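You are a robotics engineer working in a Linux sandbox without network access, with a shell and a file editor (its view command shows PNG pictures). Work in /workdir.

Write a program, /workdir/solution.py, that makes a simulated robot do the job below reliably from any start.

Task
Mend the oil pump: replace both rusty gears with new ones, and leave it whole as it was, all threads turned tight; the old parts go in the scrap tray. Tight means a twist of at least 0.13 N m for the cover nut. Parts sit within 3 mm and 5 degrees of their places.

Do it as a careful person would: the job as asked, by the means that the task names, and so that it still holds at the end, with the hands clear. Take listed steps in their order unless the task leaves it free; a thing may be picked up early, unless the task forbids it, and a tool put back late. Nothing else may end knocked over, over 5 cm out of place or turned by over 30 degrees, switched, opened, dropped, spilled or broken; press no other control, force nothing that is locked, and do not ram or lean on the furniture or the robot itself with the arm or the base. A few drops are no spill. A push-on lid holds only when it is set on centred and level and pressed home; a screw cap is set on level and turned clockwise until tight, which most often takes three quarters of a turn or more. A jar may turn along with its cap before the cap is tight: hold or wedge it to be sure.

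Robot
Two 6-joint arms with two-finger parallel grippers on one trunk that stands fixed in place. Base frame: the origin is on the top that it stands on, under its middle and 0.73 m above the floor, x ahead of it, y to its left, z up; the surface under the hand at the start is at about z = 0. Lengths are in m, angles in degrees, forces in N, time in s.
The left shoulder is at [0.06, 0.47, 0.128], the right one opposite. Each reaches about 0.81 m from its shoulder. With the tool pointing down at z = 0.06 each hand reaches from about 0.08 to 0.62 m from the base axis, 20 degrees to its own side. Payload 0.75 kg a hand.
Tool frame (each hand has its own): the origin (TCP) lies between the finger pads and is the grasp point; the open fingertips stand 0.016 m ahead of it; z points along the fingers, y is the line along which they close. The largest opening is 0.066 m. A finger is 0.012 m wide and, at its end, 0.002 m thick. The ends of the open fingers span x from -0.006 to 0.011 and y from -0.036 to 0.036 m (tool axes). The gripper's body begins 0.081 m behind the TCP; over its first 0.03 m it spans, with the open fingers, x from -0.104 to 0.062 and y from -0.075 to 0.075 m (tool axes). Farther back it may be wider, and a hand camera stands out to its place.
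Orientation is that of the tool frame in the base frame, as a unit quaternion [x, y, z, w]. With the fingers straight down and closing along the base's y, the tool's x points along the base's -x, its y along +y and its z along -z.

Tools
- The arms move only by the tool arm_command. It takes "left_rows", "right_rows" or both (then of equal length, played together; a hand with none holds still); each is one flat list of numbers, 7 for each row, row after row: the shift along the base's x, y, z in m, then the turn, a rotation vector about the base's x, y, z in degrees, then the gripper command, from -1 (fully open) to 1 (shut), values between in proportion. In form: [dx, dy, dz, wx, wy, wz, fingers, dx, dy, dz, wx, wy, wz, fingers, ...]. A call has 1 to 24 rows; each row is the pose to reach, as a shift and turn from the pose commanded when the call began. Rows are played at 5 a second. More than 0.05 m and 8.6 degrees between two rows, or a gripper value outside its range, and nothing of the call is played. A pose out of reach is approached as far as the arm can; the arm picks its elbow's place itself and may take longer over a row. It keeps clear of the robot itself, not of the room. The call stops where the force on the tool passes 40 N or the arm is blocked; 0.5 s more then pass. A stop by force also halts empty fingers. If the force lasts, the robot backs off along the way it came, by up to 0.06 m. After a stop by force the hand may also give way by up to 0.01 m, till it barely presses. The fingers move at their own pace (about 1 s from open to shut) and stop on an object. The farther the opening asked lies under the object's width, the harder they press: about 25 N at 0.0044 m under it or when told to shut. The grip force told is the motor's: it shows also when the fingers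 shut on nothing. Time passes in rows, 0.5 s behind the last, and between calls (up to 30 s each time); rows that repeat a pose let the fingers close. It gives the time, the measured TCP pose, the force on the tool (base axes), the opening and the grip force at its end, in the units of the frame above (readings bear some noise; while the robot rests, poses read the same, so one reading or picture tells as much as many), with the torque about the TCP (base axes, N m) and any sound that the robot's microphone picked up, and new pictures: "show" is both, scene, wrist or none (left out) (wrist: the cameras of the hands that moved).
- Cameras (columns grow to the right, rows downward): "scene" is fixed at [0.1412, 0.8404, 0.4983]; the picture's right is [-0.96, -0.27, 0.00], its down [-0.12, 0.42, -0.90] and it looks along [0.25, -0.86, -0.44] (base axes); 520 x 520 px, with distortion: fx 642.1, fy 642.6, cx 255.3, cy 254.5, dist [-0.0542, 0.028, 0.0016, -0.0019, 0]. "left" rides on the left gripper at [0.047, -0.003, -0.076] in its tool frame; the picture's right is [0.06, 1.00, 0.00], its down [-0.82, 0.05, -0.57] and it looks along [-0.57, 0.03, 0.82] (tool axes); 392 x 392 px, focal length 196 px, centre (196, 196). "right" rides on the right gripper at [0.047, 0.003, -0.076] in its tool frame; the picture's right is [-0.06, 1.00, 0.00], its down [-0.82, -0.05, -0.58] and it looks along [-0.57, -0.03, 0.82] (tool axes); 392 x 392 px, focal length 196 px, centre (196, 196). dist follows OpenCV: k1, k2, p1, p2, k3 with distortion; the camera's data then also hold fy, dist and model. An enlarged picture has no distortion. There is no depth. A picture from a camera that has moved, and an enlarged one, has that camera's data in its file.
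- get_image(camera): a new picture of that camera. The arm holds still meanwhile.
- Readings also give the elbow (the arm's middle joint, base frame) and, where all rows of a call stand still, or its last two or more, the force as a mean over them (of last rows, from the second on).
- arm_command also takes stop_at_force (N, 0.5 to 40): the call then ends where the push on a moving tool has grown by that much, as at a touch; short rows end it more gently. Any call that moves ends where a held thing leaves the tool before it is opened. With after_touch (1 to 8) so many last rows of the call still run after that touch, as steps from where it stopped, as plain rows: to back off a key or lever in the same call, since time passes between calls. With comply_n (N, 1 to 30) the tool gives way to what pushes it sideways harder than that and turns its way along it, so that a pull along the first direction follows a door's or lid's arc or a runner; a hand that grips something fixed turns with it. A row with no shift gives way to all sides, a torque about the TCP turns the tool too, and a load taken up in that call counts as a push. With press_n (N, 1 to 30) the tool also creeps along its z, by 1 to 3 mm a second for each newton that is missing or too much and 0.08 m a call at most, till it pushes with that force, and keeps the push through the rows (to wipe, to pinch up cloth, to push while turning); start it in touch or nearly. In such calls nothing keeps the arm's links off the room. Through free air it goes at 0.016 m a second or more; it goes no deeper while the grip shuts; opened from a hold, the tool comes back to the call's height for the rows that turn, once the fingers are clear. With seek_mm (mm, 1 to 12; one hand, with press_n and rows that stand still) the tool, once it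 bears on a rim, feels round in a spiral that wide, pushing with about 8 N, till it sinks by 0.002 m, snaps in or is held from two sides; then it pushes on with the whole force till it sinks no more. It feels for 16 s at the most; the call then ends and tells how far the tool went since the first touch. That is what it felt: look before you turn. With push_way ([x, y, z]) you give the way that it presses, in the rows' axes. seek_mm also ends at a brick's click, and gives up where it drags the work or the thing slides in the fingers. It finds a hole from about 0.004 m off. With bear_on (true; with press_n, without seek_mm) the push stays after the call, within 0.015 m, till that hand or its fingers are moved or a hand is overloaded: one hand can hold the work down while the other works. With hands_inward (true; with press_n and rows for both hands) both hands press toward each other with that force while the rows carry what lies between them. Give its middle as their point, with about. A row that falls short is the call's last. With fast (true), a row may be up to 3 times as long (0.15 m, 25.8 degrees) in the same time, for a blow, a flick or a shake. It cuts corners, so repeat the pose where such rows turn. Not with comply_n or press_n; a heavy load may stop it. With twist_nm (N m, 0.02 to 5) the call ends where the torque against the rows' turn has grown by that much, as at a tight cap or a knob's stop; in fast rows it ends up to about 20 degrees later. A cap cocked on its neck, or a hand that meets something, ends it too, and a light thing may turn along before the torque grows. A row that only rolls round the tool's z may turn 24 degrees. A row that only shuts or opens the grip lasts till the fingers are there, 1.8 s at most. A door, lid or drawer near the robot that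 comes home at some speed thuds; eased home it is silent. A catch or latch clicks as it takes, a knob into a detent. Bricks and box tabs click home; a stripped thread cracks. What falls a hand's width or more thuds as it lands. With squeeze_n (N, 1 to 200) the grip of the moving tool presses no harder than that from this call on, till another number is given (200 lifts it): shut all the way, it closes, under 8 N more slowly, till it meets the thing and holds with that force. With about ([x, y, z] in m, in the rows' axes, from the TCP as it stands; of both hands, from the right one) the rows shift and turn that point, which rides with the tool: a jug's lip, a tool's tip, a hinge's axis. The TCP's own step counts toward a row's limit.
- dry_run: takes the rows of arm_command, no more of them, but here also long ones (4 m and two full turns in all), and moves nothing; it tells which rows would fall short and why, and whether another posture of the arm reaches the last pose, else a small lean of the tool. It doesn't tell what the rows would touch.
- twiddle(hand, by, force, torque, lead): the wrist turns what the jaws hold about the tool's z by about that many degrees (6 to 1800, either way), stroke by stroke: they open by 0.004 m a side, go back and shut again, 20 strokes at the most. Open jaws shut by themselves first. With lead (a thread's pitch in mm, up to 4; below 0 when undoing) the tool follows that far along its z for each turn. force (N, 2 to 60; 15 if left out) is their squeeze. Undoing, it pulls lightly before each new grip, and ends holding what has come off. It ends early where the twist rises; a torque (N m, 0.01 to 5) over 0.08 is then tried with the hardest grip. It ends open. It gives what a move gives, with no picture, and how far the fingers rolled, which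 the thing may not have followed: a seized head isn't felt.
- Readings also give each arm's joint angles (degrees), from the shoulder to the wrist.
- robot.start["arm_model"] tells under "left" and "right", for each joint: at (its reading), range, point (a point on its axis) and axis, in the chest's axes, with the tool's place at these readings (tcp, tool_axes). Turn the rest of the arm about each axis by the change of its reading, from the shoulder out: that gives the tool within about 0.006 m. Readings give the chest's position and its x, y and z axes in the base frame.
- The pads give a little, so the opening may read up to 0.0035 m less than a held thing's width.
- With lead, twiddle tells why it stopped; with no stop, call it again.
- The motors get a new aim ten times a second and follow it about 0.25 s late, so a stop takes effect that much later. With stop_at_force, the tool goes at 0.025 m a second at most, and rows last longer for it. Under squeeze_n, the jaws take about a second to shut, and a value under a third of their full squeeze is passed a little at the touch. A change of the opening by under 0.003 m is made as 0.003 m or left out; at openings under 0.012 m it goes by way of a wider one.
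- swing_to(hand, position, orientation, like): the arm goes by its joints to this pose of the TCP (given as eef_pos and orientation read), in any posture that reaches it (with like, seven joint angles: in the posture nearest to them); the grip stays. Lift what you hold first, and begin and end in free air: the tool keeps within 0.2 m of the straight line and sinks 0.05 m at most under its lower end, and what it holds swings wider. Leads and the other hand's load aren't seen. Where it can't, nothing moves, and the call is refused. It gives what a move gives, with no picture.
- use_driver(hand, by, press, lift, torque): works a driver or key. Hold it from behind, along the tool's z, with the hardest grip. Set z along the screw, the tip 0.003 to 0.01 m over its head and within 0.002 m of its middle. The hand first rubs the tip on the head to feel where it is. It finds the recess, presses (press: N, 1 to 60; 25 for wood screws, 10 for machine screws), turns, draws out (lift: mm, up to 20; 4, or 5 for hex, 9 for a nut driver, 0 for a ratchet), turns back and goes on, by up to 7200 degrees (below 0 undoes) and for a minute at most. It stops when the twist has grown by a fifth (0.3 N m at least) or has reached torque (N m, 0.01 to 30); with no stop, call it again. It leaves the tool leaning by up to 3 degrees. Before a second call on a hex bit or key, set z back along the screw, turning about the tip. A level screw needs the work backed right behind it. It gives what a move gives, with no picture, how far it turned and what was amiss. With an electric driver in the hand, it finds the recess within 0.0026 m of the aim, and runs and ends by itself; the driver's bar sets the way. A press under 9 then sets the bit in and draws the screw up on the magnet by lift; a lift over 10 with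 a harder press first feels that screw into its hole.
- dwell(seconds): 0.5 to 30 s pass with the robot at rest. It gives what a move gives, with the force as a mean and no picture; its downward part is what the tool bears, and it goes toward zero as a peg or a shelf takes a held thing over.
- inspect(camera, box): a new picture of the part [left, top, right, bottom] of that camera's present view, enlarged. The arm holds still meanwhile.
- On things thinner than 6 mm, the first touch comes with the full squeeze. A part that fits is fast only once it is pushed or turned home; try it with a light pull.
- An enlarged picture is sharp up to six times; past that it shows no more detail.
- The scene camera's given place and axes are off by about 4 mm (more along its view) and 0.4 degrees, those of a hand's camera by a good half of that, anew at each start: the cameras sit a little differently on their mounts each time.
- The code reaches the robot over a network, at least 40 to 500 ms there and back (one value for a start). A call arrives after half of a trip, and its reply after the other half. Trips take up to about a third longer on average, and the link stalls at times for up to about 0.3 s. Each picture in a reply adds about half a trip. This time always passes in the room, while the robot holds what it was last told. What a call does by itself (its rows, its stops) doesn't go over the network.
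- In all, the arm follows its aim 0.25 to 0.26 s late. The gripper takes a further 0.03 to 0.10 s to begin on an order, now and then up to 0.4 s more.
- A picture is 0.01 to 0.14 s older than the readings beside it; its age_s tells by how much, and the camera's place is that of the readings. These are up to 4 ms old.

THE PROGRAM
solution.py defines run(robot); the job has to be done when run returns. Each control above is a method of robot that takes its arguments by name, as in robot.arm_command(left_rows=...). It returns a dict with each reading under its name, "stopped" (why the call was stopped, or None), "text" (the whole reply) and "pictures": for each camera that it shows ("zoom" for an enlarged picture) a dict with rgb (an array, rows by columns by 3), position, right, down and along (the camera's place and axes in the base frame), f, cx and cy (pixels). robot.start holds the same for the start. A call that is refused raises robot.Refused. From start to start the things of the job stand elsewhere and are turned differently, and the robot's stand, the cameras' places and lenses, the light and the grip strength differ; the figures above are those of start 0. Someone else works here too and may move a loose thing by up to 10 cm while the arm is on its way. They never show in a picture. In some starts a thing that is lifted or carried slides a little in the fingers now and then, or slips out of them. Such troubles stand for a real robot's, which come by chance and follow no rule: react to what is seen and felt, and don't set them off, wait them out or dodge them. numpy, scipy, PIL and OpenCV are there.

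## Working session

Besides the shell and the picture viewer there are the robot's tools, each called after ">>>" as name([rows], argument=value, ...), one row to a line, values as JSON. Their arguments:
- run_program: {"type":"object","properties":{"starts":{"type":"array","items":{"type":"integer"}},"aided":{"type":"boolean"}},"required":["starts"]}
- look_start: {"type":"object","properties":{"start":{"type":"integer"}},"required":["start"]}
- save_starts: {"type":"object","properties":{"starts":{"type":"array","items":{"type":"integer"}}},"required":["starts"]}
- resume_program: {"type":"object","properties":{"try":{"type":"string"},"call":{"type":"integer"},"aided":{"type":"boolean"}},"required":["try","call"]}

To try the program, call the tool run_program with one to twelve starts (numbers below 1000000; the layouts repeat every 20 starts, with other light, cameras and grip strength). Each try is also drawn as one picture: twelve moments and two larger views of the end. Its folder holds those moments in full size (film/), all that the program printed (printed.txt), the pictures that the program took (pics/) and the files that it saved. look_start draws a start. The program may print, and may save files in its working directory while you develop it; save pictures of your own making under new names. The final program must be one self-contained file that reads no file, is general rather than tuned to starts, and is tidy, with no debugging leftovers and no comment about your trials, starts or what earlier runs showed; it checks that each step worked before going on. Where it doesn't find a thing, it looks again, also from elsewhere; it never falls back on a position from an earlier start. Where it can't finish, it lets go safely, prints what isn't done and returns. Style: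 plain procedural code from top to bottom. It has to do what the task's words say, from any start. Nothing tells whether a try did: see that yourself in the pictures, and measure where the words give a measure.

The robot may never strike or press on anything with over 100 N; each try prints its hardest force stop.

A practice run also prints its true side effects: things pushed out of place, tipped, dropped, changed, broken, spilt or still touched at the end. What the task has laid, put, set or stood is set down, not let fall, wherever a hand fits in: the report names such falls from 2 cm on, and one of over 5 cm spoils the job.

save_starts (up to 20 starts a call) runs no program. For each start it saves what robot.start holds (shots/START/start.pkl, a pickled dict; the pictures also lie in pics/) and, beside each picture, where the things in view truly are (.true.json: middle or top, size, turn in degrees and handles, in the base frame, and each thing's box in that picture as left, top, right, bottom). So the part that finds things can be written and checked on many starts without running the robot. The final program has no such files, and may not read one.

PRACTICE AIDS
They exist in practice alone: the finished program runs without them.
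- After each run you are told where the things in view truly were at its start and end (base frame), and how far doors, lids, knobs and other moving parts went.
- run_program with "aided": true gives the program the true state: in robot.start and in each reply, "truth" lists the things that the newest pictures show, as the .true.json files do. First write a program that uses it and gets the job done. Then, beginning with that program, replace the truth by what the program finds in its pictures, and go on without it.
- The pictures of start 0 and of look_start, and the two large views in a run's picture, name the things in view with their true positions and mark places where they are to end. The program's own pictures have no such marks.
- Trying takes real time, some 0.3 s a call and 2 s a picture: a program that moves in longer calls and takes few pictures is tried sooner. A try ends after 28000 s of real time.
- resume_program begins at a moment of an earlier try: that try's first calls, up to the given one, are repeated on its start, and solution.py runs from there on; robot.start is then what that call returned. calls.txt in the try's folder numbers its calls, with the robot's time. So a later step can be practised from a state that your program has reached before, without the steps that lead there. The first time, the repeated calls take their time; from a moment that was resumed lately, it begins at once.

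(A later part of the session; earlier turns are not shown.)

>>> run_program(starts=[172,174,175,176,177,178,179,180,181,183,184,185], aided=false)

```text
start 172: the program ran to its end; ended at 1042 s after 560 calls; force stops 0; side effects: none; picture: runs/031_start172/film.png
truly, at the start (base frame, m): bright gear middle [0.392, -0.255, 0.027], turned 33.0 degrees; bright gear middle [0.137, -0.231, 0.027], turned 40.0 degrees; pump cover middle [0.208, -0.001, 0.059], turned -75.0 degrees; cover nut middle [0.196, 0.047, 0.072], turned -75.0 degrees; cover nut middle [0.221, -0.048, 0.072], turned -75.0 degrees; w scrap top [0.159, 0.266, 0.004], turned -75.0 degrees; leaflet middle [0.488, 0.022, 0.133], turned -69.0 degrees; gear board middle [0.291, -0.237, 0.01], turned -75.0 degrees; scrap tray middle [0.159, 0.266, 0.018], turned -75.0 degrees
truly, at the end (base frame, m): bright gear middle [0.212, -0.016, 0.039], turned 160.0 degrees; bright gear middle [0.204, 0.014, 0.039], turned 34.0 degrees; pump cover middle [0.209, -0.001, 0.059], turned -75.0 degrees; cover nut middle [0.196, 0.047, 0.072], turned -171.0 degrees; cover nut middle [0.221, -0.048, 0.072], turned -99.0 degrees; rusty gear middle [0.18, 0.243, 0.031], turned -75.0 degrees; rusty gear middle [0.162, 0.301, 0.031], turned -165.0 degrees; w scrap top [0.159, 0.266, 0.004], turned -75.0 degrees; gear board middle [0.291, -0.237, 0.01], turned -75.0 degrees; scrap tray middle [0.159, 0.266, 0.018], turned -75.0 degrees
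The pump is mended.

start 174: the program ran to its end; ended at 989 s after 532 calls; force stops 0; side effects: none; picture: runs/031_start174/film.png
truly, at the start (base frame, m): bright gear middle [0.135, -0.278, 0.027], turned -115.0 degrees; bright gear middle [0.144, -0.13, 0.027], turned 23.0 degrees; pump cover middle [0.226, 0.024, 0.059], turned -93.0 degrees; cover nut middle [0.228, 0.073, 0.072], turned -93.0 degrees; cover nut middle [0.224, -0.025, 0.072], turned -93.0 degrees; w scrap top [0.258, 0.293, 0.004], turned -93.0 degrees; leaflet middle [0.464, -0.089, 0.133], turned -102.0 degrees; gear board middle [0.235, -0.226, 0.01], turned -93.0 degrees; scrap tray middle [0.258, 0.293, 0.018], turned -93.0 degrees
truly, at the end (base frame, m): pump cover middle [0.226, 0.025, 0.059], turned -93.0 degrees; cover nut middle [0.228, 0.073, 0.072], turned -97.0 degrees; cover nut middle [0.224, -0.025, 0.072], turned -117.0 degrees; rusty gear middle [0.268, 0.266, 0.031], turned -92.0 degrees; rusty gear middle [0.27, 0.324, 0.031], turned -47.0 degrees; w scrap top [0.258, 0.293, 0.004], turned -93.0 degrees; scrap tray middle [0.258, 0.293, 0.018], turned -93.0 degrees; gear board middle [0.235, -0.226, 0.01], turned -93.0 degrees; leaflet middle [0.464, -0.089, 0.133], turned -102.0 degrees
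The pump is mended.

start 175: the program ran to its end; ended at 929 s after 562 calls; force stops 0; side effects: none; picture: runs/031_start175/film.png
truly, at the start (base frame, m): bright gear middle [0.184, -0.249, 0.027], turned 123.0 degrees; bright gear middle [0.239, -0.342, 0.027], turned 0.0 degrees; pump cover middle [0.255, 0.03, 0.059], turned -84.0 degrees; cover nut middle [0.249, 0.079, 0.072], turned -84.0 degrees; cover nut middle [0.26, -0.018, 0.072], turned -84.0 degrees; rusty gear middle [0.253, 0.046, 0.039], turned -84.0 degrees; rusty gear middle [0.257, 0.015, 0.039], turned -66.0 degrees; w scrap top [0.244, 0.301, 0.004], turned -84.0 degrees; gear board middle [0.303, -0.216, 0.01], turned -84.0 degrees; scrap tray middle [0.244, 0.301, 0.018], turned -84.0 degrees; leaflet middle [0.529, 0.011, 0.133], turned -79.0 degrees
truly, at the end (base frame, m): bright gear middle [0.253, 0.045, 0.039], turned 134.0 degrees; bright gear middle [0.257, 0.015, 0.039], turned 46.0 degrees; pump cover middle [0.255, 0.03, 0.059], turned -84.0 degrees; cover nut middle [0.249, 0.079, 0.072], turned -180.0 degrees; cover nut middle [0.26, -0.018, 0.072], turned -87.0 degrees; rusty gear middle [0.258, 0.276, 0.031], turned -82.0 degrees; rusty gear middle [0.252, 0.335, 0.031], turned -39.0 degrees; w scrap top [0.244, 0.301, 0.004], turned -84.0 degrees; scrap tray middle [0.244, 0.301, 0.018], turned -84.0 degrees; gear board middle [0.303, -0.216, 0.01], turned -84.0 degrees
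Trying again: the gear slipped out of the fingers.
The pump is mended.

start 176: the program ran to its end; ended at 1310 s after 680 calls; force stops 0; side effects: none; picture: runs/031_start176/film.png
truly, at the start (base frame, m): bright gear middle [0.062, -0.069, 0.027], turned -45.0 degrees; bright gear middle [0.289, -0.025, 0.027], turned 129.0 degrees; pump cover middle [0.177, -0.01, 0.059], turned -79.0 degrees; cover nut middle [0.168, 0.038, 0.072], turned -79.0 degrees; cover nut middle [0.187, -0.058, 0.072], turned -79.0 degrees; rusty gear middle [0.174, 0.005, 0.039], turned -79.0 degrees; rusty gear middle [0.18, -0.025, 0.039], turned -61.0 degrees; w scrap top [0.144, 0.258, 0.004], turned -79.0 degrees; gear board middle [0.246, -0.252, 0.01], turned -79.0 degrees; leaflet middle [0.458, 0.043, 0.133], turned -74.0 degrees; scrap tray middle [0.144, 0.258, 0.018], turned -79.0 degrees
truly, at the end (base frame, m): bright gear middle [0.174, 0.005, 0.039], turned 104.0 degrees; pump cover middle [0.178, -0.01, 0.059], turned -79.0 degrees; cover nut middle [0.168, 0.038, 0.072], turned 169.0 degrees; cover nut middle [0.187, -0.058, 0.072], turned -85.0 degrees; rusty gear middle [0.163, 0.234, 0.031], turned -80.0 degrees; rusty gear middle [0.153, 0.293, 0.031], turned -173.0 degrees; w scrap top [0.144, 0.258, 0.004], turned -79.0 degrees; gear board middle [0.246, -0.252, 0.01], turned -79.0 degrees; scrap tray middle [0.144, 0.258, 0.018], turned -79.0 degrees
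Trying again: the gear slipped out of the fingers.
Trying again: the gear slipped out of the fingers.
Trying again: the gear slipped out of the fingers.
The pump is mended.

start 177: the program ran to its end; ended at 921 s after 556 calls; force stops 0; side effects: none; picture: runs/031_start177/film.png
truly, at the start (base frame, m): bright gear middle [0.336, -0.172, 0.027], turned -34.0 degrees; bright gear middle [0.17, -0.204, 0.027], turned -33.0 degrees; pump cover middle [0.249, -0.043, 0.059], turned -76.0 degrees; cover nut middle [0.237, 0.004, 0.072], turned -76.0 degrees; cover nut middle [0.261, -0.091, 0.072], turned -76.0 degrees; rusty gear middle [0.246, -0.029, 0.039], turned -76.0 degrees; rusty gear middle [0.253, -0.058, 0.039], turned -58.0 degrees; w scrap top [0.203, 0.223, 0.004], turned -76.0 degrees; leaflet middle [0.474, -0.001, 0.133], turned -80.0 degrees; gear board middle [0.33, -0.281, 0.01], turned -76.0 degrees; scrap tray middle [0.203, 0.223, 0.018], turned -76.0 degrees
truly, at the end (base frame, m): bright gear middle [0.253, -0.058, 0.039], turned -96.0 degrees; bright gear middle [0.246, -0.028, 0.039], turned -41.0 degrees; pump cover middle [0.249, -0.043, 0.059], turned -76.0 degrees; cover nut middle [0.237, 0.004, 0.072], turned 40.0 degrees; cover nut middle [0.261, -0.091, 0.072], turned -98.0 degrees; rusty gear middle [0.222, 0.198, 0.031], turned -74.0 degrees; rusty gear middle [0.206, 0.255, 0.031], turned -31.0 degrees; w scrap top [0.203, 0.223, 0.004], turned -76.0 degrees; gear board middle [0.33, -0.281, 0.01], turned -76.0 degrees; scrap tray middle [0.203, 0.223, 0.018], turned -76.0 degrees
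The pump is mended.

start 178: the program ran to its end; ended at 965 s after 556 calls; force stops 0; side effects: none; picture: runs/031_start178/film.png
truly, at the start (base frame, m): bright gear middle [0.214, -0.111, 0.027], turned 148.0 degrees; bright gear middle [0.257, -0.263, 0.027], turned 72.0 degrees; pump cover middle [0.319, -0.035, 0.059], turned -85.0 degrees; cover nut middle [0.315, 0.013, 0.072], turned -85.0 degrees; cover nut middle [0.324, -0.084, 0.072], turned -85.0 degrees; rusty gear middle [0.318, -0.02, 0.039], turned -85.0 degrees; rusty gear middle [0.321, -0.051, 0.039], turned -67.0 degrees; w scrap top [0.315, 0.235, 0.004], turned -85.0 degrees; gear board middle [0.361, -0.283, 0.01], turned -85.0 degrees; scrap tray middle [0.315, 0.235, 0.018], turned -85.0 degrees; leaflet middle [0.601, -0.048, 0.133], turned -98.0 degrees
truly, at the end (base frame, m): bright gear middle [0.318, -0.02, 0.039], turned 131.0 degrees; bright gear middle [0.321, -0.051, 0.039], turned 79.0 degrees; pump cover middle [0.32, -0.035, 0.059], turned -85.0 degrees; cover nut middle [0.315, 0.013, 0.072], turned -93.0 degrees; cover nut middle [0.324, -0.084, 0.072], turned 176.0 degrees; rusty gear middle [0.331, 0.211, 0.031], turned -85.0 degrees; rusty gear middle [0.324, 0.268, 0.031], turned -39.0 degrees; w scrap top [0.315, 0.235, 0.004], turned -85.0 degrees; gear board middle [0.361, -0.283, 0.01], turned -85.0 degrees; scrap tray middle [0.315, 0.235, 0.018], turned -85.0 degrees
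The pump is mended.

start 179: the program ran to its end; ended at 1075 s after 560 calls; force stops 0; side effects: none; picture: runs/031_start179/film.png
truly, at the start (base frame, m): bright gear middle [0.353, -0.092, 0.027], turned -23.0 degrees; bright gear middle [0.334, -0.004, 0.027], turned -97.0 degrees; pump cover middle [0.217, 0.029, 0.059], turned -81.0 degrees; cover nut middle [0.209, 0.077, 0.072], turned -81.0 degrees; cover nut middle [0.225, -0.02, 0.072], turned -81.0 degrees; rusty gear middle [0.214, 0.044, 0.039], turned -81.0 degrees; rusty gear middle [0.219, 0.014, 0.039], turned -63.0 degrees; w scrap top [0.192, 0.298, 0.004], turned -81.0 degrees; leaflet middle [0.479, 0.154, 0.133], turned -89.0 degrees; scrap tray middle [0.192, 0.298, 0.018], turned -81.0 degrees; gear board middle [0.278, -0.215, 0.01], turned -81.0 degrees
truly, at the end (base frame, m): bright gear middle [0.219, 0.013, 0.039], turned 43.0 degrees; bright gear middle [0.214, 0.044, 0.039], turned -81.0 degrees; pump cover middle [0.217, 0.028, 0.059], turned -81.0 degrees; cover nut middle [0.209, 0.077, 0.072], turned -175.0 degrees; cover nut middle [0.225, -0.02, 0.072], turned -89.0 degrees; rusty gear middle [0.211, 0.272, 0.031], turned -81.0 degrees; rusty gear middle [0.199, 0.331, 0.031], turned 101.0 degrees; w scrap top [0.192, 0.298, 0.004], turned -81.0 degrees; scrap tray middle [0.192, 0.298, 0.018], turned -81.0 degrees; gear board middle [0.278, -0.215, 0.01], turned -81.0 degrees; leaflet middle [0.479, 0.154, 0.133], turned -89.0 degrees
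Trying again: the gear has to be taken another way.
The pump is mended.

start 180: the program ran to its end; ended at 981 s after 624 calls; force stops 0; side effects: none; picture: runs/031_start180/film.png
truly, at the start (base frame, m): bright gear middle [0.249, -0.365, 0.027], turned -69.0 degrees; bright gear middle [0.396, -0.014, 0.027], turned -167.0 degrees; pump cover middle [0.284, 0.031, 0.059], turned -100.0 degrees; cover nut middle [0.293, 0.079, 0.072], turned -100.0 degrees; cover nut middle [0.275, -0.017, 0.072], turned -100.0 degrees; rusty gear middle [0.287, 0.046, 0.039], turned -100.0 degrees; rusty gear middle [0.281, 0.016, 0.039], turned -82.0 degrees; w scrap top [0.353, 0.293, 0.004], turned -100.0 degrees; gear board middle [0.258, -0.218, 0.01], turned -100.0 degrees; scrap tray middle [0.353, 0.293, 0.018], turned -100.0 degrees; leaflet middle [0.555, 0.039, 0.133], turned -101.0 degrees
truly, at the end (base frame, m): bright gear middle [0.287, 0.046, 0.039], turned -28.0 degrees; bright gear middle [0.281, 0.016, 0.039], turned -83.0 degrees; pump cover middle [0.284, 0.031, 0.059], turned -100.0 degrees; cover nut middle [0.293, 0.079, 0.072], turned -105.0 degrees; cover nut middle [0.275, -0.017, 0.072], turned -106.0 degrees; rusty gear middle [0.355, 0.263, 0.031], turned -55.0 degrees; rusty gear middle [0.367, 0.323, 0.031], turned -55.0 degrees; w scrap top [0.353, 0.293, 0.004], turned -100.0 degrees; scrap tray middle [0.353, 0.293, 0.018], turned -100.0 degrees; gear board middle [0.258, -0.218, 0.01], turned -100.0 degrees
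Trying again: the gear slipped out of the fingers.
Trying again: the cover is not between the fingers.
The pump is mended.

start 181: the program ran to its end; ended at 930 s after 601 calls; force stops 0; side effects: none; picture: runs/031_start181/film.png
truly, at the start (base frame, m): bright gear middle [0.421, -0.295, 0.027], turned 32.0 degrees; bright gear middle [0.238, -0.122, 0.027], turned 173.0 degrees; pump cover middle [0.221, 0.013, 0.059], turned -87.0 degrees; cover nut middle [0.219, 0.062, 0.072], turned -87.0 degrees; cover nut middle [0.224, -0.036, 0.072], turned -87.0 degrees; rusty gear middle [0.22, 0.028, 0.039], turned -87.0 degrees; rusty gear middle [0.222, -0.002, 0.039], turned -69.0 degrees; w scrap top [0.228, 0.284, 0.004], turned -87.0 degrees; leaflet middle [0.465, 0.149, 0.133], turned -79.0 degrees; gear board middle [0.253, -0.236, 0.01], turned -87.0 degrees; scrap tray middle [0.228, 0.284, 0.018], turned -87.0 degrees
truly, at the end (base frame, m): bright gear middle [0.221, 0.028, 0.039], turned -158.0 degrees; pump cover middle [0.221, 0.013, 0.059], turned -87.0 degrees; cover nut middle [0.219, 0.062, 0.072], turned 56.0 degrees; cover nut middle [0.224, -0.036, 0.072], turned -93.0 degrees; rusty gear middle [0.243, 0.26, 0.031], turned -88.0 degrees; rusty gear middle [0.237, 0.318, 0.031], turned -87.0 degrees; w scrap top [0.228, 0.284, 0.004], turned -87.0 degrees; scrap tray middle [0.228, 0.284, 0.018], turned -87.0 degrees; gear board middle [0.253, -0.236, 0.01], turned -87.0 degrees; leaflet middle [0.465, 0.149, 0.133], turned -79.0 degrees
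The pump is mended.

start 183: the program ran to its end; ended at 1117 s after 544 calls; force stops 0; side effects: none; picture: runs/031_start183/film.png
truly, at the start (base frame, m): bright gear middle [0.226, -0.163, 0.027], turned -169.0 degrees; bright gear middle [0.173, -0.262, 0.027], turned -69.0 degrees; pump cover middle [0.274, -0.036, 0.059], turned -98.0 degrees; cover nut middle [0.281, 0.013, 0.072], turned -98.0 degrees; cover nut middle [0.267, -0.084, 0.072], turned -98.0 degrees; rusty gear middle [0.276, -0.02, 0.039], turned -98.0 degrees; rusty gear middle [0.272, -0.051, 0.039], turned -80.0 degrees; w scrap top [0.331, 0.229, 0.004], turned -98.0 degrees; leaflet middle [0.511, -0.043, 0.133], turned -89.0 degrees; gear board middle [0.259, -0.286, 0.01], turned -98.0 degrees; scrap tray middle [0.331, 0.229, 0.018], turned -98.0 degrees
truly, at the end (base frame, m): bright gear middle [0.276, -0.021, 0.039], turned -172.0 degrees; bright gear middle [0.272, -0.051, 0.039], turned -81.0 degrees; pump cover middle [0.274, -0.035, 0.059], turned -98.0 degrees; cover nut middle [0.281, 0.013, 0.072], turned -120.0 degrees; cover nut middle [0.267, -0.084, 0.072], turned -102.0 degrees; rusty gear middle [0.313, 0.203, 0.031], turned -54.0 degrees; rusty gear middle [0.347, 0.257, 0.031], turned -53.0 degrees; w scrap top [0.331, 0.229, 0.004], turned -98.0 degrees; gear board middle [0.259, -0.286, 0.01], turned -98.0 degrees; scrap tray middle [0.331, 0.229, 0.018], turned -98.0 degrees
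Trying again: the nut is not between the fingers.
The pump is mended.

start 184: the program ran to its end; ended at 1083 s after 621 calls; force stops 0; side effects: none; picture: runs/031_start184/film.png
truly, at the start (base frame, m): bright gear middle [0.113, -0.098, 0.027], turned -50.0 degrees; bright gear middle [0.297, -0.187, 0.027], turned -170.0 degrees; pump cover middle [0.271, -0.061, 0.059], turned -82.0 degrees; cover nut middle [0.264, -0.013, 0.072], turned -82.0 degrees; cover nut middle [0.278, -0.11, 0.072], turned -82.0 degrees; rusty gear middle [0.269, -0.046, 0.039], turned -82.0 degrees; rusty gear middle [0.273, -0.076, 0.039], turned -64.0 degrees; w scrap top [0.253, 0.209, 0.004], turned -82.0 degrees; gear board middle [0.326, -0.306, 0.01], turned -82.0 degrees; scrap tray middle [0.253, 0.209, 0.018], turned -82.0 degrees; leaflet middle [0.572, -0.121, 0.133], turned -83.0 degrees
truly, at the end (base frame, m): bright gear middle [0.269, -0.046, 0.039], turned -151.0 degrees; pump cover middle [0.272, -0.061, 0.059], turned -82.0 degrees; cover nut middle [0.264, -0.013, 0.072], turned -92.0 degrees; cover nut middle [0.278, -0.11, 0.072], turned -88.0 degrees; rusty gear middle [0.274, 0.182, 0.031], turned -83.0 degrees; rusty gear middle [0.264, 0.24, 0.031], turned -68.0 degrees; w scrap top [0.253, 0.209, 0.004], turned -82.0 degrees; gear board middle [0.326, -0.306, 0.01], turned -82.0 degrees; scrap tray middle [0.253, 0.209, 0.018], turned -82.0 degrees
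Trying again: the gear is not in its place.
The pump is mended.

start 185: the program ran to its end; ended at 942 s after 558 calls; force stops 0; side effects: none; picture: runs/031_start185/film.png
truly, at the start (base frame, m): bright gear middle [0.268, 0.075, 0.027], turned -73.0 degrees; bright gear middle [0.179, -0.101, 0.027], turned -146.0 degrees; pump cover middle [0.298, -0.063, 0.059], turned -91.0 degrees; cover nut middle [0.299, -0.014, 0.072], turned -91.0 degrees; cover nut middle [0.298, -0.112, 0.072], turned -91.0 degrees; rusty gear middle [0.298, -0.048, 0.039], turned -91.0 degrees; rusty gear middle [0.298, -0.079, 0.039], turned -73.0 degrees; w scrap top [0.321, 0.206, 0.004], turned -91.0 degrees; scrap tray middle [0.321, 0.206, 0.018], turned -91.0 degrees; leaflet middle [0.543, -0.066, 0.133], turned -104.0 degrees; gear board middle [0.316, -0.314, 0.01], turned -91.0 degrees
truly, at the end (base frame, m): bright gear middle [0.298, -0.079, 0.039], turned -74.0 degrees; pump cover middle [0.298, -0.064, 0.059], turned -91.0 degrees; cover nut middle [0.299, -0.014, 0.072], turned 85.0 degrees; rusty gear middle [0.33, 0.181, 0.031], turned -46.0 degrees; rusty gear middle [0.335, 0.24, 0.031], turned -44.0 degrees; w scrap top [0.321, 0.206, 0.004], turned -91.0 degrees; gear board middle [0.316, -0.314, 0.01], turned -91.0 degrees; scrap tray middle [0.321, 0.206, 0.018], turned -91.0 degrees
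Trying again: the nut is not between the fingers.
The pump is mended.
```

View /workdir/runs/031_start185/film.png

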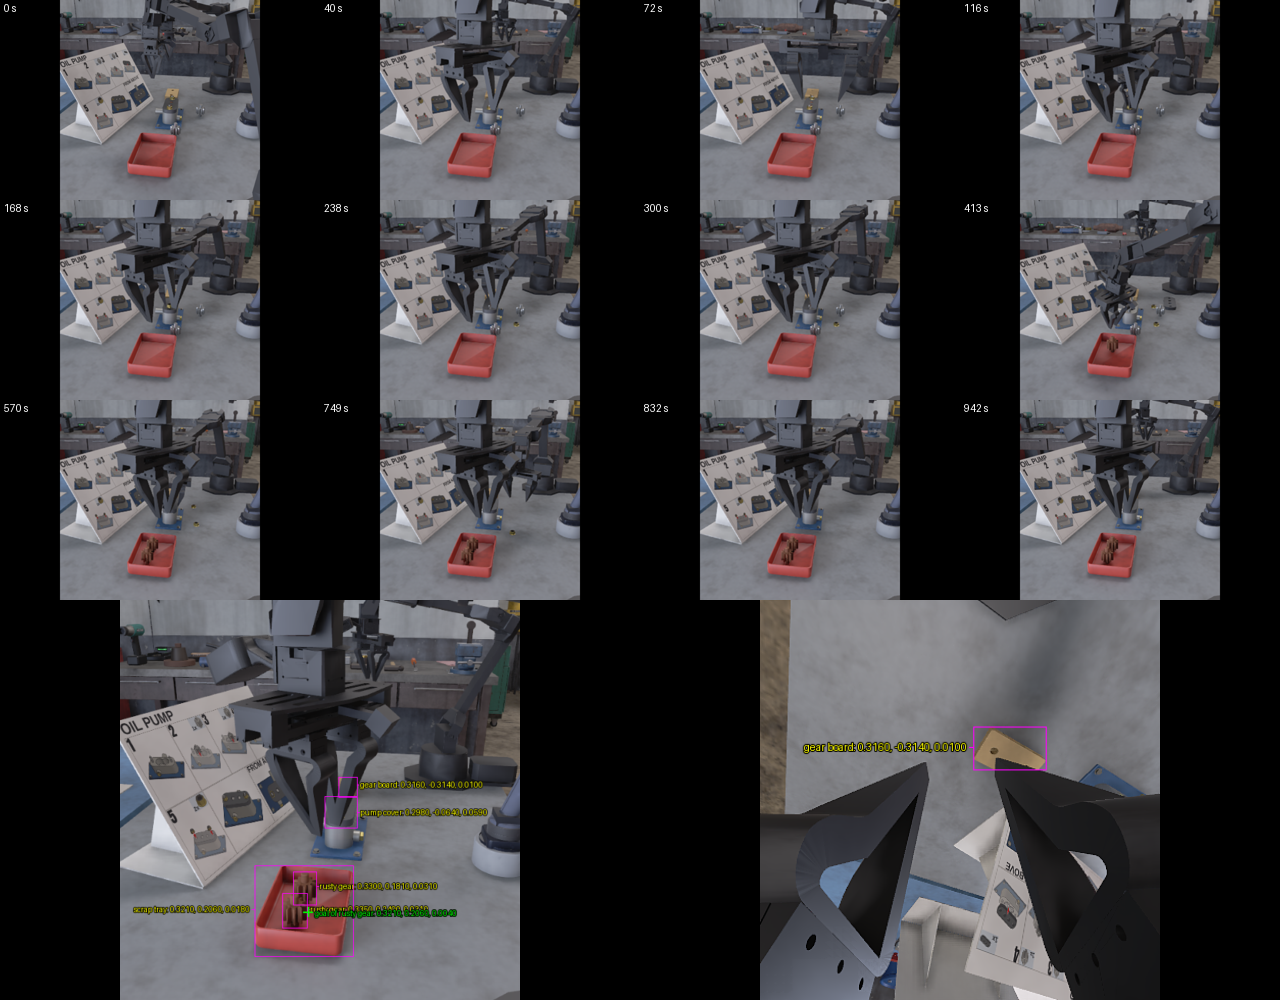

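View /workdir/runs/031_start174/film.png

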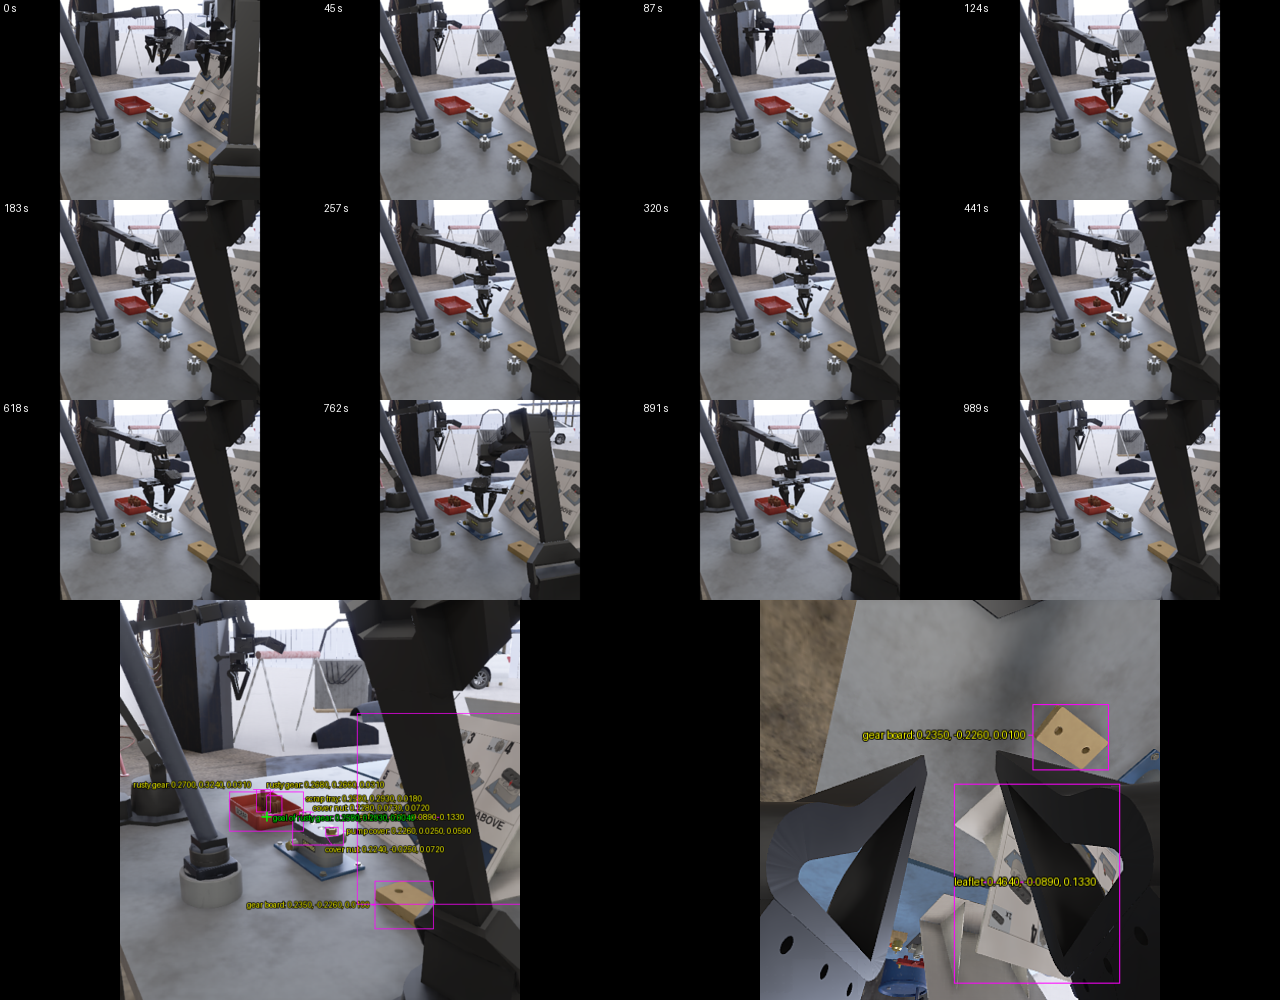

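```bash
cd /workdir && ls runs/031_start185 runs/031_start185/film && ls runs/031_start185/pics | tail -12 && tail -12 runs/031_start185/calls.txt | cut -c1-250
```

```text
runs/031_start185:
calls.txt
film
film.png
pics
printed.txt
solution.py

runs/031_start185/film:
00_0s.png
01_40s.png
02_72s.png
03_116s.png
04_168s.png
05_238s.png
06_300s.png
07_413s.png
08_570s.png
09_749s.png
10_832s.png
11_942s.png
578_zoom.json
578_zoom.png
583_zoom.json
583_zoom.png
590_zoom.json
590_zoom.png
597_zoom.json
597_zoom.png
608_zoom.json
608_zoom.png
609_zoom.json
609_zoom.png
547 922.8 s arm_command
548 926.8 s arm_command
549 927.8 s arm_command
550 928.9 s arm_command
551 930.0 s arm_command
552 930.8 s arm_command
553 931.9 s arm_command
554 933.5 s arm_command
555 933.7 s inspect
556 934.0 s inspect
557 939.7 s arm_command
558 941.6 s arm_command
```

```bash
cd /workdir && python3 - <<'P'
import glob
from PIL import Image, ImageDraw
runs=sorted(glob.glob('runs/031_*'))
S=250
im=Image.new('RGB',(S*6,S*4))
for i,r in enumerate(runs):
    ps=sorted(glob.glob(r+'/pics/*zoom.png'))[-2:]
    for j,p in enumerate(ps):
        t=Image.open(p).convert('RGB').resize((S,S)); ImageDraw.Draw(t).text((3,3),r[-3:],fill=(255,255,0))
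        k=2*i+j; im.paste(t,(S*(k%6),S*(k//6)))
im.save('tmp/a.png')
P
sed -n 1310,1834p solution.py
```

```text
# ---------------------------------------------------------------- finding things

NOWHERE = flat(0, 0, -1)


def add_thing(shop, kind, pose, rusty=False):
    thing = SimpleNamespace(kind=kind, pose=pose, doubt=STANDING, rusty=rusty, tries=[])
    shop.things.append(thing)
    return thing


def places_taken(shop, thing):
    return [other.pose for other in shop.things if other.kind is thing.kind and other is not thing]


def has_its_colour(arm, thing):
    if thing.kind is GEAR:
        return looks_rusty(look_at(arm, thing, 0.004), thing) == thing.rusty
    if not fallen(thing):
        return True
    view = look_at(arm, thing, 0.004)
    return brass_share(view, thing) > 0.75 if thing.kind is NUT else looks_grey(view, thing)


def on_edge(thing, pose):
    """Whether this is the cover standing on its edge, as which any two straight lines may pass."""
    return thing.kind is COVER and tilt_of(pose) > 75


def can_be_there(shop, thing, pose):
    """Whether a pose keeps a thing out of the table, the pump's walls, tall things and its twin."""
    corners, floor = apply(pose, thing.kind.corners), 0
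    if on_edge(thing, pose) and on_map(shop.clutter, corners).mean() > -0.008:
        return False
    if room(corners.mean(0), PUMP_SOLIDS) < 0.003:
        in_bore = thing.kind is GEAR and (np.abs(corners.mean(0)[:2]) < (BORE_X + 0.012, 0.012)).all()
        floor = GEAR_SEAT + 0.025 * np.sin(tilt_of(pose) * RAD) if in_bore else BODY_TOP
    return (corners[:, 2].min() > floor - 0.009 and on_map(shop.tall, corners).min() < 0.02
            and all(apart(pose, other) > 0.015 for other in places_taken(shop, thing)))


def confirm(shop, arm, thing, pose):
    """Whether a closer picture shows the thing near a pose, and not its twin or a drawing of it."""
    before, thing.pose = thing.pose, pose
    found = (recognise(shop, arm, thing, 0.008, LOOSE, 0.16 if on_edge(thing, pose) else 0.04 * fallen(thing))
             and can_be_there(shop, thing, thing.pose) and has_its_colour(arm, thing))
    thing.pose = raised(thing.pose, max(0, -lowest(thing.kind, thing.pose))) if found else before
    return found


def pick_out(shop, arm, view, thing, last):
    """Find a thing anywhere on the table in a picture, or in a closer one on top of others near its last place."""
    kind, taken, solids = thing.kind, places_taken(shop, thing), PUMP_SOLIDS + solids_of(shop, [thing])
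    view = likely_parts(view, thing)
    sightings = [sighting for poses in stances(kind) for sighting in detect(view, kind, poses, taken, solids)]
    if kind is not TRAY and apart(view.pose, last) < 0.14:
        top = 0.085 if norm(last[:2, 3]) < 0.12 else 0.03
        view = likely_parts(look_at(arm, thing, min(80 * kind.step, 0.14), flat(*last[:2, 3], top / 2)), thing)
        for poses in tumbled(kind, top):
            sightings += detect(view, kind, poses, taken, solids, last[:2, 3], 0.04, 4)
    sightings.sort(key=lambda sighting: -sighting[0])
    return any(confirm(shop, arm, thing, pose) for _, pose in sightings[:10])


def hunt(shop, thing):
    """Look for a thing from place after place, beginning where it was last known to be."""
    kind, last = thing.kind, thing.pose
    arms = [shop.busy] if shop.busy.load else shop.arms
    thing.pose = last if kind is TRAY else NOWHERE
    points = apply(footing(shop.busy), lattice([0.24, 0.44, 0], 0.04) + (0.25, 0, 0))
    points = points[np.argsort(norm(points[:, :2] - last[:2, 3], axis=1) + 0.15 * (points[:, 0] * last[0, 3] < 0))]
    points = np.vstack([last[:3, 3] * [1, 1, 0], points[on_map(shop.tall, points) < 0]])
    for distance in (kind.seen_from, 0.8 * kind.seen_from):
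        unseen = np.ones(len(points), bool)
        for index, point in enumerate(points):
            height = kind.height + 0.04 * (norm(point) < 0.08)
            arm = unseen[index] and go_and_see(shop, point + (0, 0, height), distance, arms)
            if not arm:
                continue
            view = look(arm, WHOLE if kind is TRAY else AHEAD)
            if norm(point) < 0.1:
                sight_pump(shop, arm, view)
            if pick_out(shop, arm, view, thing, last):
                turns = round(wrapped(yaw_of(last) - yaw_of(thing.pose)) / kind.period)
                thing.pose = thing.pose @ flat(0, 0, 0, turns * kind.period)
                # A cover that has rolled up on its edge has its top turned away from where it fell.
                if on_edge(thing, thing.pose) and gap(last, thing.pose)[:2] @ thing.pose[:2, 2] > 0:
                    thing.pose = thing.pose @ OTHER_FACE
                return
            corners = apply(inv(view.pose), points[:, None] + kind.corners[::3])
            shown = (sample(view.clear, project(view, corners)) * (corners[..., 2] < 0.15 + 1.3 * distance)).all(1)
            unseen &= ~shown | hidden(points + (0, 0, 0.01), view.pose[:3, 3], PUMP_SOLIDS)
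    raise Stuck(f"the {kind.name} is nowhere to be seen")


def find_pump(shop, arm):
    """Make the pump's frame the one that everything is reckoned in."""
    for x, y in ((0.24, -0.12), (0.24, -0.24), (0.24, 0.0), (0.16, -0.12), (0.32, -0.12)):
        move(arm, hand_down((x, y, 0.28), 90))
        view = look(arm, WHOLE)
        poses = [flat(0, 0, 0, yaw) for yaw in range(-135, -44, 6)]
        score, pose = search(view, closed_pump_edges, poses, (0.24, 0), 0.16, 0.004, 1.5)[0]
        arm.base = inv(pose)
        view.pose = tool_pose(arm) @ arm.mount
        if score > 0.44 and sight_pump(shop, arm, view):
            return
        arm.base = np.eye(4)
    raise Stuck("the pump is nowhere to be seen")


def survey(shop):
    """Get to know both arms on the pump, map the table and find the tray and the new gears."""
    left, right = shop.arms
    stand_by(shop, left)
    find_pump(shop, right)
    left.base = footing(right)
    bare, gears, trays = np.zeros(CELLS.shape[:2], bool), [], []
    for arm, side in ((right, -1), (left, 1)):
        if not any(go_and_see(shop, (0, 0, BODY_TOP), distance, [arm]) and sight_pump(shop, arm, look(arm))
                   for distance in (0.13, 0.17, 0.1)):
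            raise Stuck(f"the {arm.name} hand does not see the pump")
        for y, z in ((0.03, 0.22), (0.13, 0.28), (0.25, 0.28), (0.38, 0.28)):
            travel(shop, arm, footing(arm) @ hand_down((0.24, side * y, z), -90 * side))
            view = look(arm, WHOLE)
            sight_pump(shop, arm, view)
            trays += detect(view, TRAY, upright(TRAY), []) if arm is left else []
            for box in (UPPER_LEFT, UPPER_RIGHT):
                view = look(arm, box)
                bare |= bare_table(view)
                gears += detect(view, GEAR, upright(GEAR), [gear.pose for gear in shop.old_gears])
    bare = cv2.morphologyEx(bare.astype(np.uint8), cv2.MORPH_CLOSE, np.ones((3, 3), np.uint8)) > 0
    shop.clutter = depth_into(~bare)
    shop.tall = depth_into(~bare & (depth_into(shop.clutter > 0.085) > -0.12))
    first_of(shop, shop.tray, trays)
    for gear in shop.new_gears:
        first_of(shop, gear, gears)


def first_of(shop, thing, sightings):
    """Take a thing to be at the best sighting that is not yet taken, or else hunt for it."""
    fresh = [(quality, pose) for quality, pose in sightings if can_be_there(shop, thing, pose)
             and all(apart(pose, other) > 0.03 for other in places_taken(shop, thing))]
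    if fresh:
        thing.pose = levelled(max(fresh, key=lambda sighting: sighting[0])[1])
    else:
        thing.doubt = LOOSE
        hunt(shop, thing)


# ---------------------------------------------------------------- handling parts

def close_on(arm, thing, hold):
    """Shut the fingers on a thing that stands between them."""
    kind, goal = thing.kind, thing.pose @ inv(hold)
    for within in (0.0012, 0.002, 0.003):
        if settle(arm, goal, kind.pad, within, within):
            break
        if within == 0.003 or tool_pose(arm)[2, 3] - goal[2, 3] > 0.006:
            raise Lost(f"the fingers do not get to the {kind.name}")
    set_fingers(arm, 0)
    if not -0.002 < arm.width - kind.width - extra_width(kind, hold) < (0.004 if fallen(thing) else 0.002):
        raise Lost(f"the fingers missed the {kind.name}")


def shove(shop, thing):
    """Push a thing that lies out of the fingers' reach a little aside; a cover on its edge tips over."""
    cost, arm, start, end = choose_sweep(shop, thing)
    if cost < 20 and not on_pump(thing.pose @ flat(0, 0, thing.kind.height / 2)):
        arm.opening = 0
        open_to(arm, 0)
        travel(shop, arm, start)
        move(arm, end, speed=0.025)
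        thing.pose = nudged(thing.pose, 0.7 * gap(end, start)[:3])


def take_hold(shop, thing, places):
    """Look at a thing from above and from close by, and grip it so that it can go to one of places(arm)."""
    _, arm, thing.pose, hold = choose_grip(shop, thing, places)
    if not arm:
        shove(shop, thing)
        raise Lost(f"no hand can get at the {thing.kind.name}")
    thing.tries.append(thing.pose @ inv(hold))
    arm.opening = thing.kind.opening + extra_width(thing.kind, hold)
    open_to(arm, arm.opening)
    travel(shop, arm, cruising(raised(thing.pose @ inv(hold), 0.02)))
    if on_pump(thing.pose):
        sight_pump(shop, arm, look(arm))
    if not recognise(shop, arm, thing, 0.016):
        raise Lost(f"the {thing.kind.name} is not in its place")
    above = hovering(thing.kind, thing.pose, hold)
    if cramp(shop, arm, raised(above, 0.004), arm.width, thing) == np.inf:
        raise Lost(f"the {thing.kind.name} has to be taken another way")
    if cant_of(above) > 8:
        move(arm, above @ frame((0, 0, -0.025)), speed=0.06)
    move(arm, above, speed=0.03)
    if not recognise(shop, arm, thing, 0.005):
        raise Lost(f"the {thing.kind.name} is not between the fingers")
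    close_on(arm, thing, hold)
    thing.tries.clear()
    return arm


def lift(arm, thing):
    """Draw a gripped thing straight up, clear of the pump, and see how it sits in the hand."""
    here = tool_pose(arm)
    arm.load, arm.hold = thing, inv(here) @ thing.pose
    arm.hold[1, 3] -= apply(arm.hold, apply(inv(arm.hold), thing.kind.pad) * (0, 0, 1))[1]
    goal = cruising(here, thing, arm.hold)
    move(arm, goal, speed=0.05 if on_pump(thing.pose) else 0.1)
    if goal[2, 3] - tool_pose(arm)[2, 3] > 0.012 or not measure_hold(arm):
        lower(arm, here)
        raise Lost(f"the {thing.kind.name} does not come up as it should")


def let_go(arm):
    """Open the fingers on a thing that rests on something, and draw them away."""
    arm.load = None
    rest(arm)
    set_fingers(arm, max(arm.width, arm.opening))
    if tool_pose(arm)[2, 3] < 2 * CRUISE:
        move(arm, cruising(raised(tool_pose(arm), 0.02)), speed=0.1)


def set_down(shop, arm, places):
    """Set the load on the table or in the tray, at the easiest of some places."""
    thing = arm.load
    cost, place = choose_place(shop, arm, thing, arm.hold, places)
    if cost == np.inf:
        raise Stuck(f"the {thing.kind.name} cannot be set down")
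    travel(shop, arm, raised(place @ inv(arm.hold), 0.02))
    measure_hold(arm)
    move(arm, raised(place @ inv(arm.hold), 0.006), speed=0.06)
    lower(arm, place @ inv(arm.hold))
    let_go(arm)
    if tilt_of(place) > 100:
        raise Lost(f"the {thing.kind.name} is only half turned over")
    if tilt_of(place) < 80:
        thing.pose, thing.doubt = flat(*thing.pose[:2, 3], lowest(thing.kind, place), yaw_of(thing.pose)), STANDING
    if not recognise(shop, arm, thing, 0.01):
        shop.clutter = np.maximum(shop.clutter, 0.015 - norm(CELLS - place[:3, 3], axis=2), dtype=np.float32)
        raise Lost(f"the {thing.kind.name} did not stay where it was set down")


def fit_in(shop, arm, places, entry, push):
    """Bring the load home on the pump and let it go; it meets its guides at entry above its place."""
    thing, kind = arm.load, arm.load.kind
    cost, place = choose_place(shop, arm, thing, arm.hold, places)
    shifts = np.vstack([np.zeros((3, 2)), ngon(0, 0, kind.play, 4), ngon(0, 0, 2 * kind.play, 5)])
    if cost < np.inf:
        asides = [(-0.02, 0.05, 0), (-0.02, -0.05, 0)] if kind is COVER else []
        peeks = [cruising(place @ inv(arm.hold) @ frame(aside), thing, arm.hold) for aside in [*asides, (0, 0, 0)]]
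        travel(shop, arm, min(peeks, key=lambda pose: strain(arm, pose) + cramp(shop, arm, pose, arm.width, thing) > 6))
        measure_hold(arm)
        sight_pump(shop, arm, look(arm))
        fly(shop, arm, cruising(place @ inv(arm.hold), thing, arm.hold))
    for shift in shifts if cost < np.inf else ():
        move(arm, raised(place @ inv(arm.hold), entry + 0.004), speed=0.06)
        measure_hold(arm)
        sight_pump(shop, arm, look(arm))
        goal = nudged(place, (*shift, 0)) @ inv(arm.hold)
        if slant_of(goal) > 35:
            break
        poised = tool_pose(arm, reach(arm, raised(goal, entry), arm.joints) - 0.4 * SHOULDER)
        settle(arm, poised, arm.hold[:3, 3], 0.6 * kind.play, 0.0017)
        height = lower(arm, goal, push)
        if 0.002 < height < entry - 0.0015:
            wiggle(arm)
            height = lower(arm, goal, push)
        if height < 0.0025:
            let_go(arm)
            thing.pose, thing.doubt = place, STANDING
            return place
        move(arm, raised(tool_pose(arm), entry + 0.003 - height), speed=0.05)
    set_down(shop, arm, free_places(shop, arm, thing))
    raise Lost(f"the {kind.name} does not go into its place as it is held")


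def is_home(shop, arm, thing, place, within):
    """Whether a thing is seen to sit level in its place, from where the hand is or else from higher up."""
    for distance in (0, 0.06):
        thing.pose = place
        if distance:
            go_and_see(shop, (*place[:2, 3], STUD_TOP), distance, [arm])
        sight_pump(shop, arm, look(arm))
        if (recognise(shop, arm, thing, 0.008, LOOSE)
                and norm(thing.pose[:3, 3] - place[:3, 3]) < within and tilt_of(thing.pose) < 4):
            thing.pose = flat(*place[:3, 3], yaw_of(thing.pose))
            return True
    return False


# ---------------------------------------------------------------- screwing

def stroke(arm, nut, angle, **options):
    """Turn a gripped nut, anticlockwise for angles above zero, and keep track of it."""
    before = wrist(arm)
    reply = roll(arm, arm.command, angle, **options)
    turned = before - wrist(arm)
    nut.pose = nut.pose @ flat(0, 0, turned / 360 * PITCH, turned)
    nut.pose[2, 3] = np.clip(nut.pose[2, 3], COVER_TOP, NUT_FREE)
    if abs(arm.width - NUT.width) > 0.002:
        raise Lost("the fingers slipped off the nut")
    return reply


def regrip(shop, arm, nut, way):
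    """Open, wind the wrist back for a long stroke that way, and take the nut by its flats again."""
    open_to(arm, NUT.opening)
    back = 60 * max(0, (WRIST_ROOM + 10 - way * wrist(arm)) // 60)
    if roll(arm, aim(arm, arm.joints), -way * back)["stopped"] or not recognise(shop, arm, nut, 0.006, ON_STUD):
        raise Lost("the nut is not between the fingers")
    nut.pose = flat(np.sign(nut.pose[0, 3]) * STUD_X, 0, nut.pose[2, 3], yaw_of(nut.pose))
    close_on(arm, nut, min(NUT.holds[0], key=lambda hold: norm(gap(nut.pose @ inv(hold), tool_pose(arm)))))


def unscrew(shop, arm, nut):
    """Turn a gripped nut off its stud, till it rides up or a light pull lifts it."""
    stroke(arm, nut, 16, step=4)
    pull = 0.0075
    for _ in range(16):
        angle, over_nut = max(0, wrist(arm) + WRIST_ROOM), tool_pose(arm)[2, 3] - nut.pose[2, 3]
        stroke(arm, nut, angle, rise=np.clip(NUT_FREE - nut.pose[2, 3], 0, angle / 360 * PITCH))
        if nut.pose[2, 3] > NUT_FREE - 0.0003:
            move(arm, raised(tool_pose(arm), pull), speed=0.03, least=np.inf)
            pull = min(pull + 0.003, 0.014)
        if tool_pose(arm)[2, 3] - over_nut > NUT_FREE + 0.0035:
            nut.pose[:3, 3] = *apply(tool_pose(arm), NUT.pad)[:2], tool_pose(arm)[2, 3] - over_nut
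            return
        regrip(shop, arm, nut, 1)
    raise Stuck("a cover nut does not come off")


def twist_on(arm, reply):
    return reply[arm.name + "_moment"][2]


def screw_down(shop, arm, nut):
    """Run a gripped nut down its stud, slowly at the end, and turn it tight."""
    to_go, drags = (nut.pose[2, 3] - COVER_TOP) / PITCH * 360, [0.04]
    for _ in range(20):
        if nut.pose[2, 3] > NUT_FREE - 0.0008:
            lower(arm, tool_pose(arm))
        angle = max(0, WRIST_ROOM - wrist(arm))
        if to_go > 340:
            angle = min(angle, to_go - 240)
            reply = stroke(arm, nut, -angle, twist_nm=0.2, rise=-angle / 360 * PITCH)
        else:
            reply = stroke(arm, nut, -angle, step=5, twist_nm=0.1)
        to_go -= angle
        if not reply["stopped"]:
            drags.append(abs(twist_on(arm, reply)))
        elif tighten(arm, nut, max(0.04, np.median(drags))):
            return
        regrip(shop, arm, nut, -1)
    raise Stuck("a cover nut does not get tight")


def tighten(arm, nut, drag):
    """Turn in small steps till the twist, less the wrist's drag, is well past TIGHT or the fingers give."""
    width, twists = arm.width, [0, 0]
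    while (min(twists[-2:]) < 1.3 * TIGHT and len(twists) < 16
           and arm.width < width + 0.00035 and wrist(arm) < WRIST_ROOM + 20):
        twists.append(twist_on(arm, stroke(arm, nut, -2)) - drag)
    return sorted(twists)[-2] > 1.15 * TIGHT


# ---------------------------------------------------------------- the steps of the job

def put_aside(shop, thing, places=free_places):
    """Take a part off the pump, or from wherever it lies, and set it on the bare table."""
    arm = take_hold(shop, thing, lambda arm: places(shop, arm, thing))
    if on_stud(thing):
        unscrew(shop, arm, thing)
    lift(arm, thing)
    set_down(shop, arm, places(shop, arm, thing))


def pick_up(shop, thing, places):
    """Lift a thing that is to go to one of the places; one that has fallen over is stood up first."""
    if thing.kind is GEAR and fallen(thing) and hemmed_in(shop, thing):
        put_aside(shop, thing, lying_places)
    if fallen(thing):
        put_aside(shop, thing)
    arm = take_hold(shop, thing, lambda arm: places)
    lift(arm, thing)
    return arm


def in_tray(shop, gear):
    middle = apply(inv(shop.tray.pose) @ gear.pose, (0, 0, GEAR_HEIGHT / 2))
    return (np.abs(middle) < (0.078, 0.053, TRAY_HEIGHT)).all()


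def tray_places(shop, gear):
    others = solids_of(shop, [gear, shop.tray])
    spots = [shop.tray.pose @ flat(side * x, y, TRAY_FLOOR)
             for x in (0.03, 0.05) for side in (1, -1) for y in (0.012, -0.012)]
    roomy = [spot for spot in spots if room(raised(spot, 0.02)[None, :3, 3], others)[0] > 0.028]
    return [spot @ flat(0, 0, 0, yaw) for spot in roomy[:4] for yaw in range(0, 360, 45)]


def find_tray(shop, arm):
    """Measure the tray anew; if it has been moved, what is in it has gone along."""
    before = shop.tray.pose
    if not recognise(shop, arm, shop.tray, 0.02):
        hunt(shop, shop.tray)
    turn = wrapped(yaw_of(shop.tray.pose) - yaw_of(before), TRAY.period)
    shop.tray.pose = flat(*shop.tray.pose[:2, 3], 0, yaw_of(before) + turn)
    for gear in shop.scrapped:
        gear.pose = shop.tray.pose @ inv(before) @ gear.pose


def scrap(shop, gear):
    """Stand a rusty gear in the scrap tray."""
    if not in_tray(shop, gear):
        arm = pick_up(shop, gear, tray_places(shop, gear))
        cost, place = choose_place(shop, arm, gear, arm.hold, tray_places(shop, gear))
        if cost < np.inf:
            travel(shop, arm, raised(place @ inv(arm.hold), CRUISE + 0.02))
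        find_tray(shop, arm)
        set_down(shop, arm, tray_places(shop, gear))
    find_tray(shop, shop.busy)
    if not in_tray(shop, gear):
        raise Lost("the rusty gear is not in the tray")
    shop.scrapped.append(gear)


def fit_gear(shop, gear, seat):
    places = [seat @ flat(0, 0, 0, yaw) for yaw in range(0, 360, GEAR.period)]
    arm = pick_up(shop, gear, places)
    place = fit_in(shop, arm, places, BODY_TOP - GEAR_SEAT - 0.014, 0.011)
    if not is_home(shop, arm, gear, place, 0.0025):
        raise Lost("the new gear is not seated")


def fit_cover(shop, cover):
    place = flat(0, 0, BODY_TOP)
    arm = pick_up(shop, cover, [place])
    fit_in(shop, arm, [place], STUD_TOP - BODY_TOP, 0.011)
    if not is_home(shop, arm, cover, place, 0.002):
        raise Lost("the cover is not seated")


def fit_nut(shop, nut, x):
    """Set a nut on the stud at x and screw it tight."""
    places = [flat(x, 0, NUT_FREE, yaw) for yaw in range(0, 360, 30)]
    if not on_stud(nut):
        fit_in(shop, pick_up(shop, nut, places), places, STUD_TOP - NUT_FREE, 0.006)
    arm = take_hold(shop, nut, lambda arm: places)
    screw_down(shop, arm, nut)
    let_go(arm)
    if not is_home(shop, arm, nut, flat(x, 0, COVER_TOP, yaw_of(nut.pose)), 0.002):
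        put_aside(shop, nut)
        raise Lost("the nut did not go down to the cover")


def attempt(shop, step, thing, *arguments):
    """Do a step with a part; when the part gets lost, find it and begin the step again."""
    for _ in range(10):
        first = thing.pose
        try:
            return step(shop, thing, *arguments)
        except Lost as trouble:
            print(f"Trying again: {trouble}.")
            let_go(shop.busy)
            reckon_command(shop.busy)
            thing.doubt = LOOSE
            near = [pose for pose in (thing.pose, first) if apart(pose, tool_pose(shop.busy)) < 0.06]
            if not any(confirm(shop, shop.busy, thing, pose) for pose in near):
                hunt(shop, thing)
    raise Stuck(f"every try with the {thing.kind.name} has failed")


def open_shop(robot):
    """The arms and all the things of the job, as far as they are known before looking."""
    arms = [make_arm(robot, name) for name in ("left", "right")]
    nowhere = np.full(CELLS.shape[:2], -1, np.float32)
    shop = SimpleNamespace(arms=arms, busy=arms[1], things=[], scrapped=[], clutter=nowhere, tall=nowhere)
    for arm in arms:
        arm.lens = view_of(robot.start["pictures"][arm.name])
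        if not calibrate_mount(arm, arm.lens):
            calibrate_mount(arm, look(arm, WHOLE))
    shop.seats = [flat(-BORE_X, 0, GEAR_SEAT), flat(BORE_X, 0, GEAR_SEAT, 18)]
    shop.cover = add_thing(shop, COVER, flat(0, 0, BODY_TOP))
    shop.nuts = [add_thing(shop, NUT, flat(x, 0, COVER_TOP)) for x in (-STUD_X, STUD_X)]
    shop.old_gears = [add_thing(shop, GEAR, seat, rusty=True) for seat in shop.seats]
    shop.new_gears = [add_thing(shop, GEAR, NOWHERE) for _ in shop.seats]
    shop.tray = add_thing(shop, TRAY, NOWHERE)
    return shop


def give_up(shop):
    """Set down what is held, open the hand and take it away."""
    arm = shop.busy
    with suppress(Stuck, Lost, arm.robot.Refused):
        if arm.load:
            move(arm, cruising(tool_pose(arm), arm.load, arm.hold), speed=0.05)
            set_down(shop, arm, free_places(shop, arm, arm.load))
    with suppress(Stuck, Lost, arm.robot.Refused):
        if arm.load:
            lower(arm, raised(tool_pose(arm), -lowest(arm.load.kind, arm.load.pose)))
    with suppress(Stuck, arm.robot.Refused):
        let_go(arm)


def run(robot):
    shop = open_shop(robot)
    steps = [*[("take off a cover nut", put_aside, nut) for nut in shop.nuts],
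             ("take off the cover", put_aside, shop.cover),
             *[("scrap a rusty gear", scrap, gear) for gear in shop.old_gears],
             *[("fit a new gear", fit_gear, gear, seat) for gear, seat in zip(shop.new_gears, shop.seats)],
             ("put the cover back", fit_cover, shop.cover),
             *[("tighten a cover nut", fit_nut, nut, x) for nut, x in zip(shop.nuts[::-1], (STUD_X, -STUD_X))]]
    try:
        survey(shop)
        while steps:
            attempt(shop, *steps[0][1:])
            steps.pop(0)
        stand_by(shop, shop.busy)
        print("The pump is mended.")
    except (Stuck, robot.Refused) as trouble:
        print(f"Stopped: {trouble}. Not done: {'; '.join(step[0] for step in steps) or 'nothing'}.")
        give_up(shop)
```

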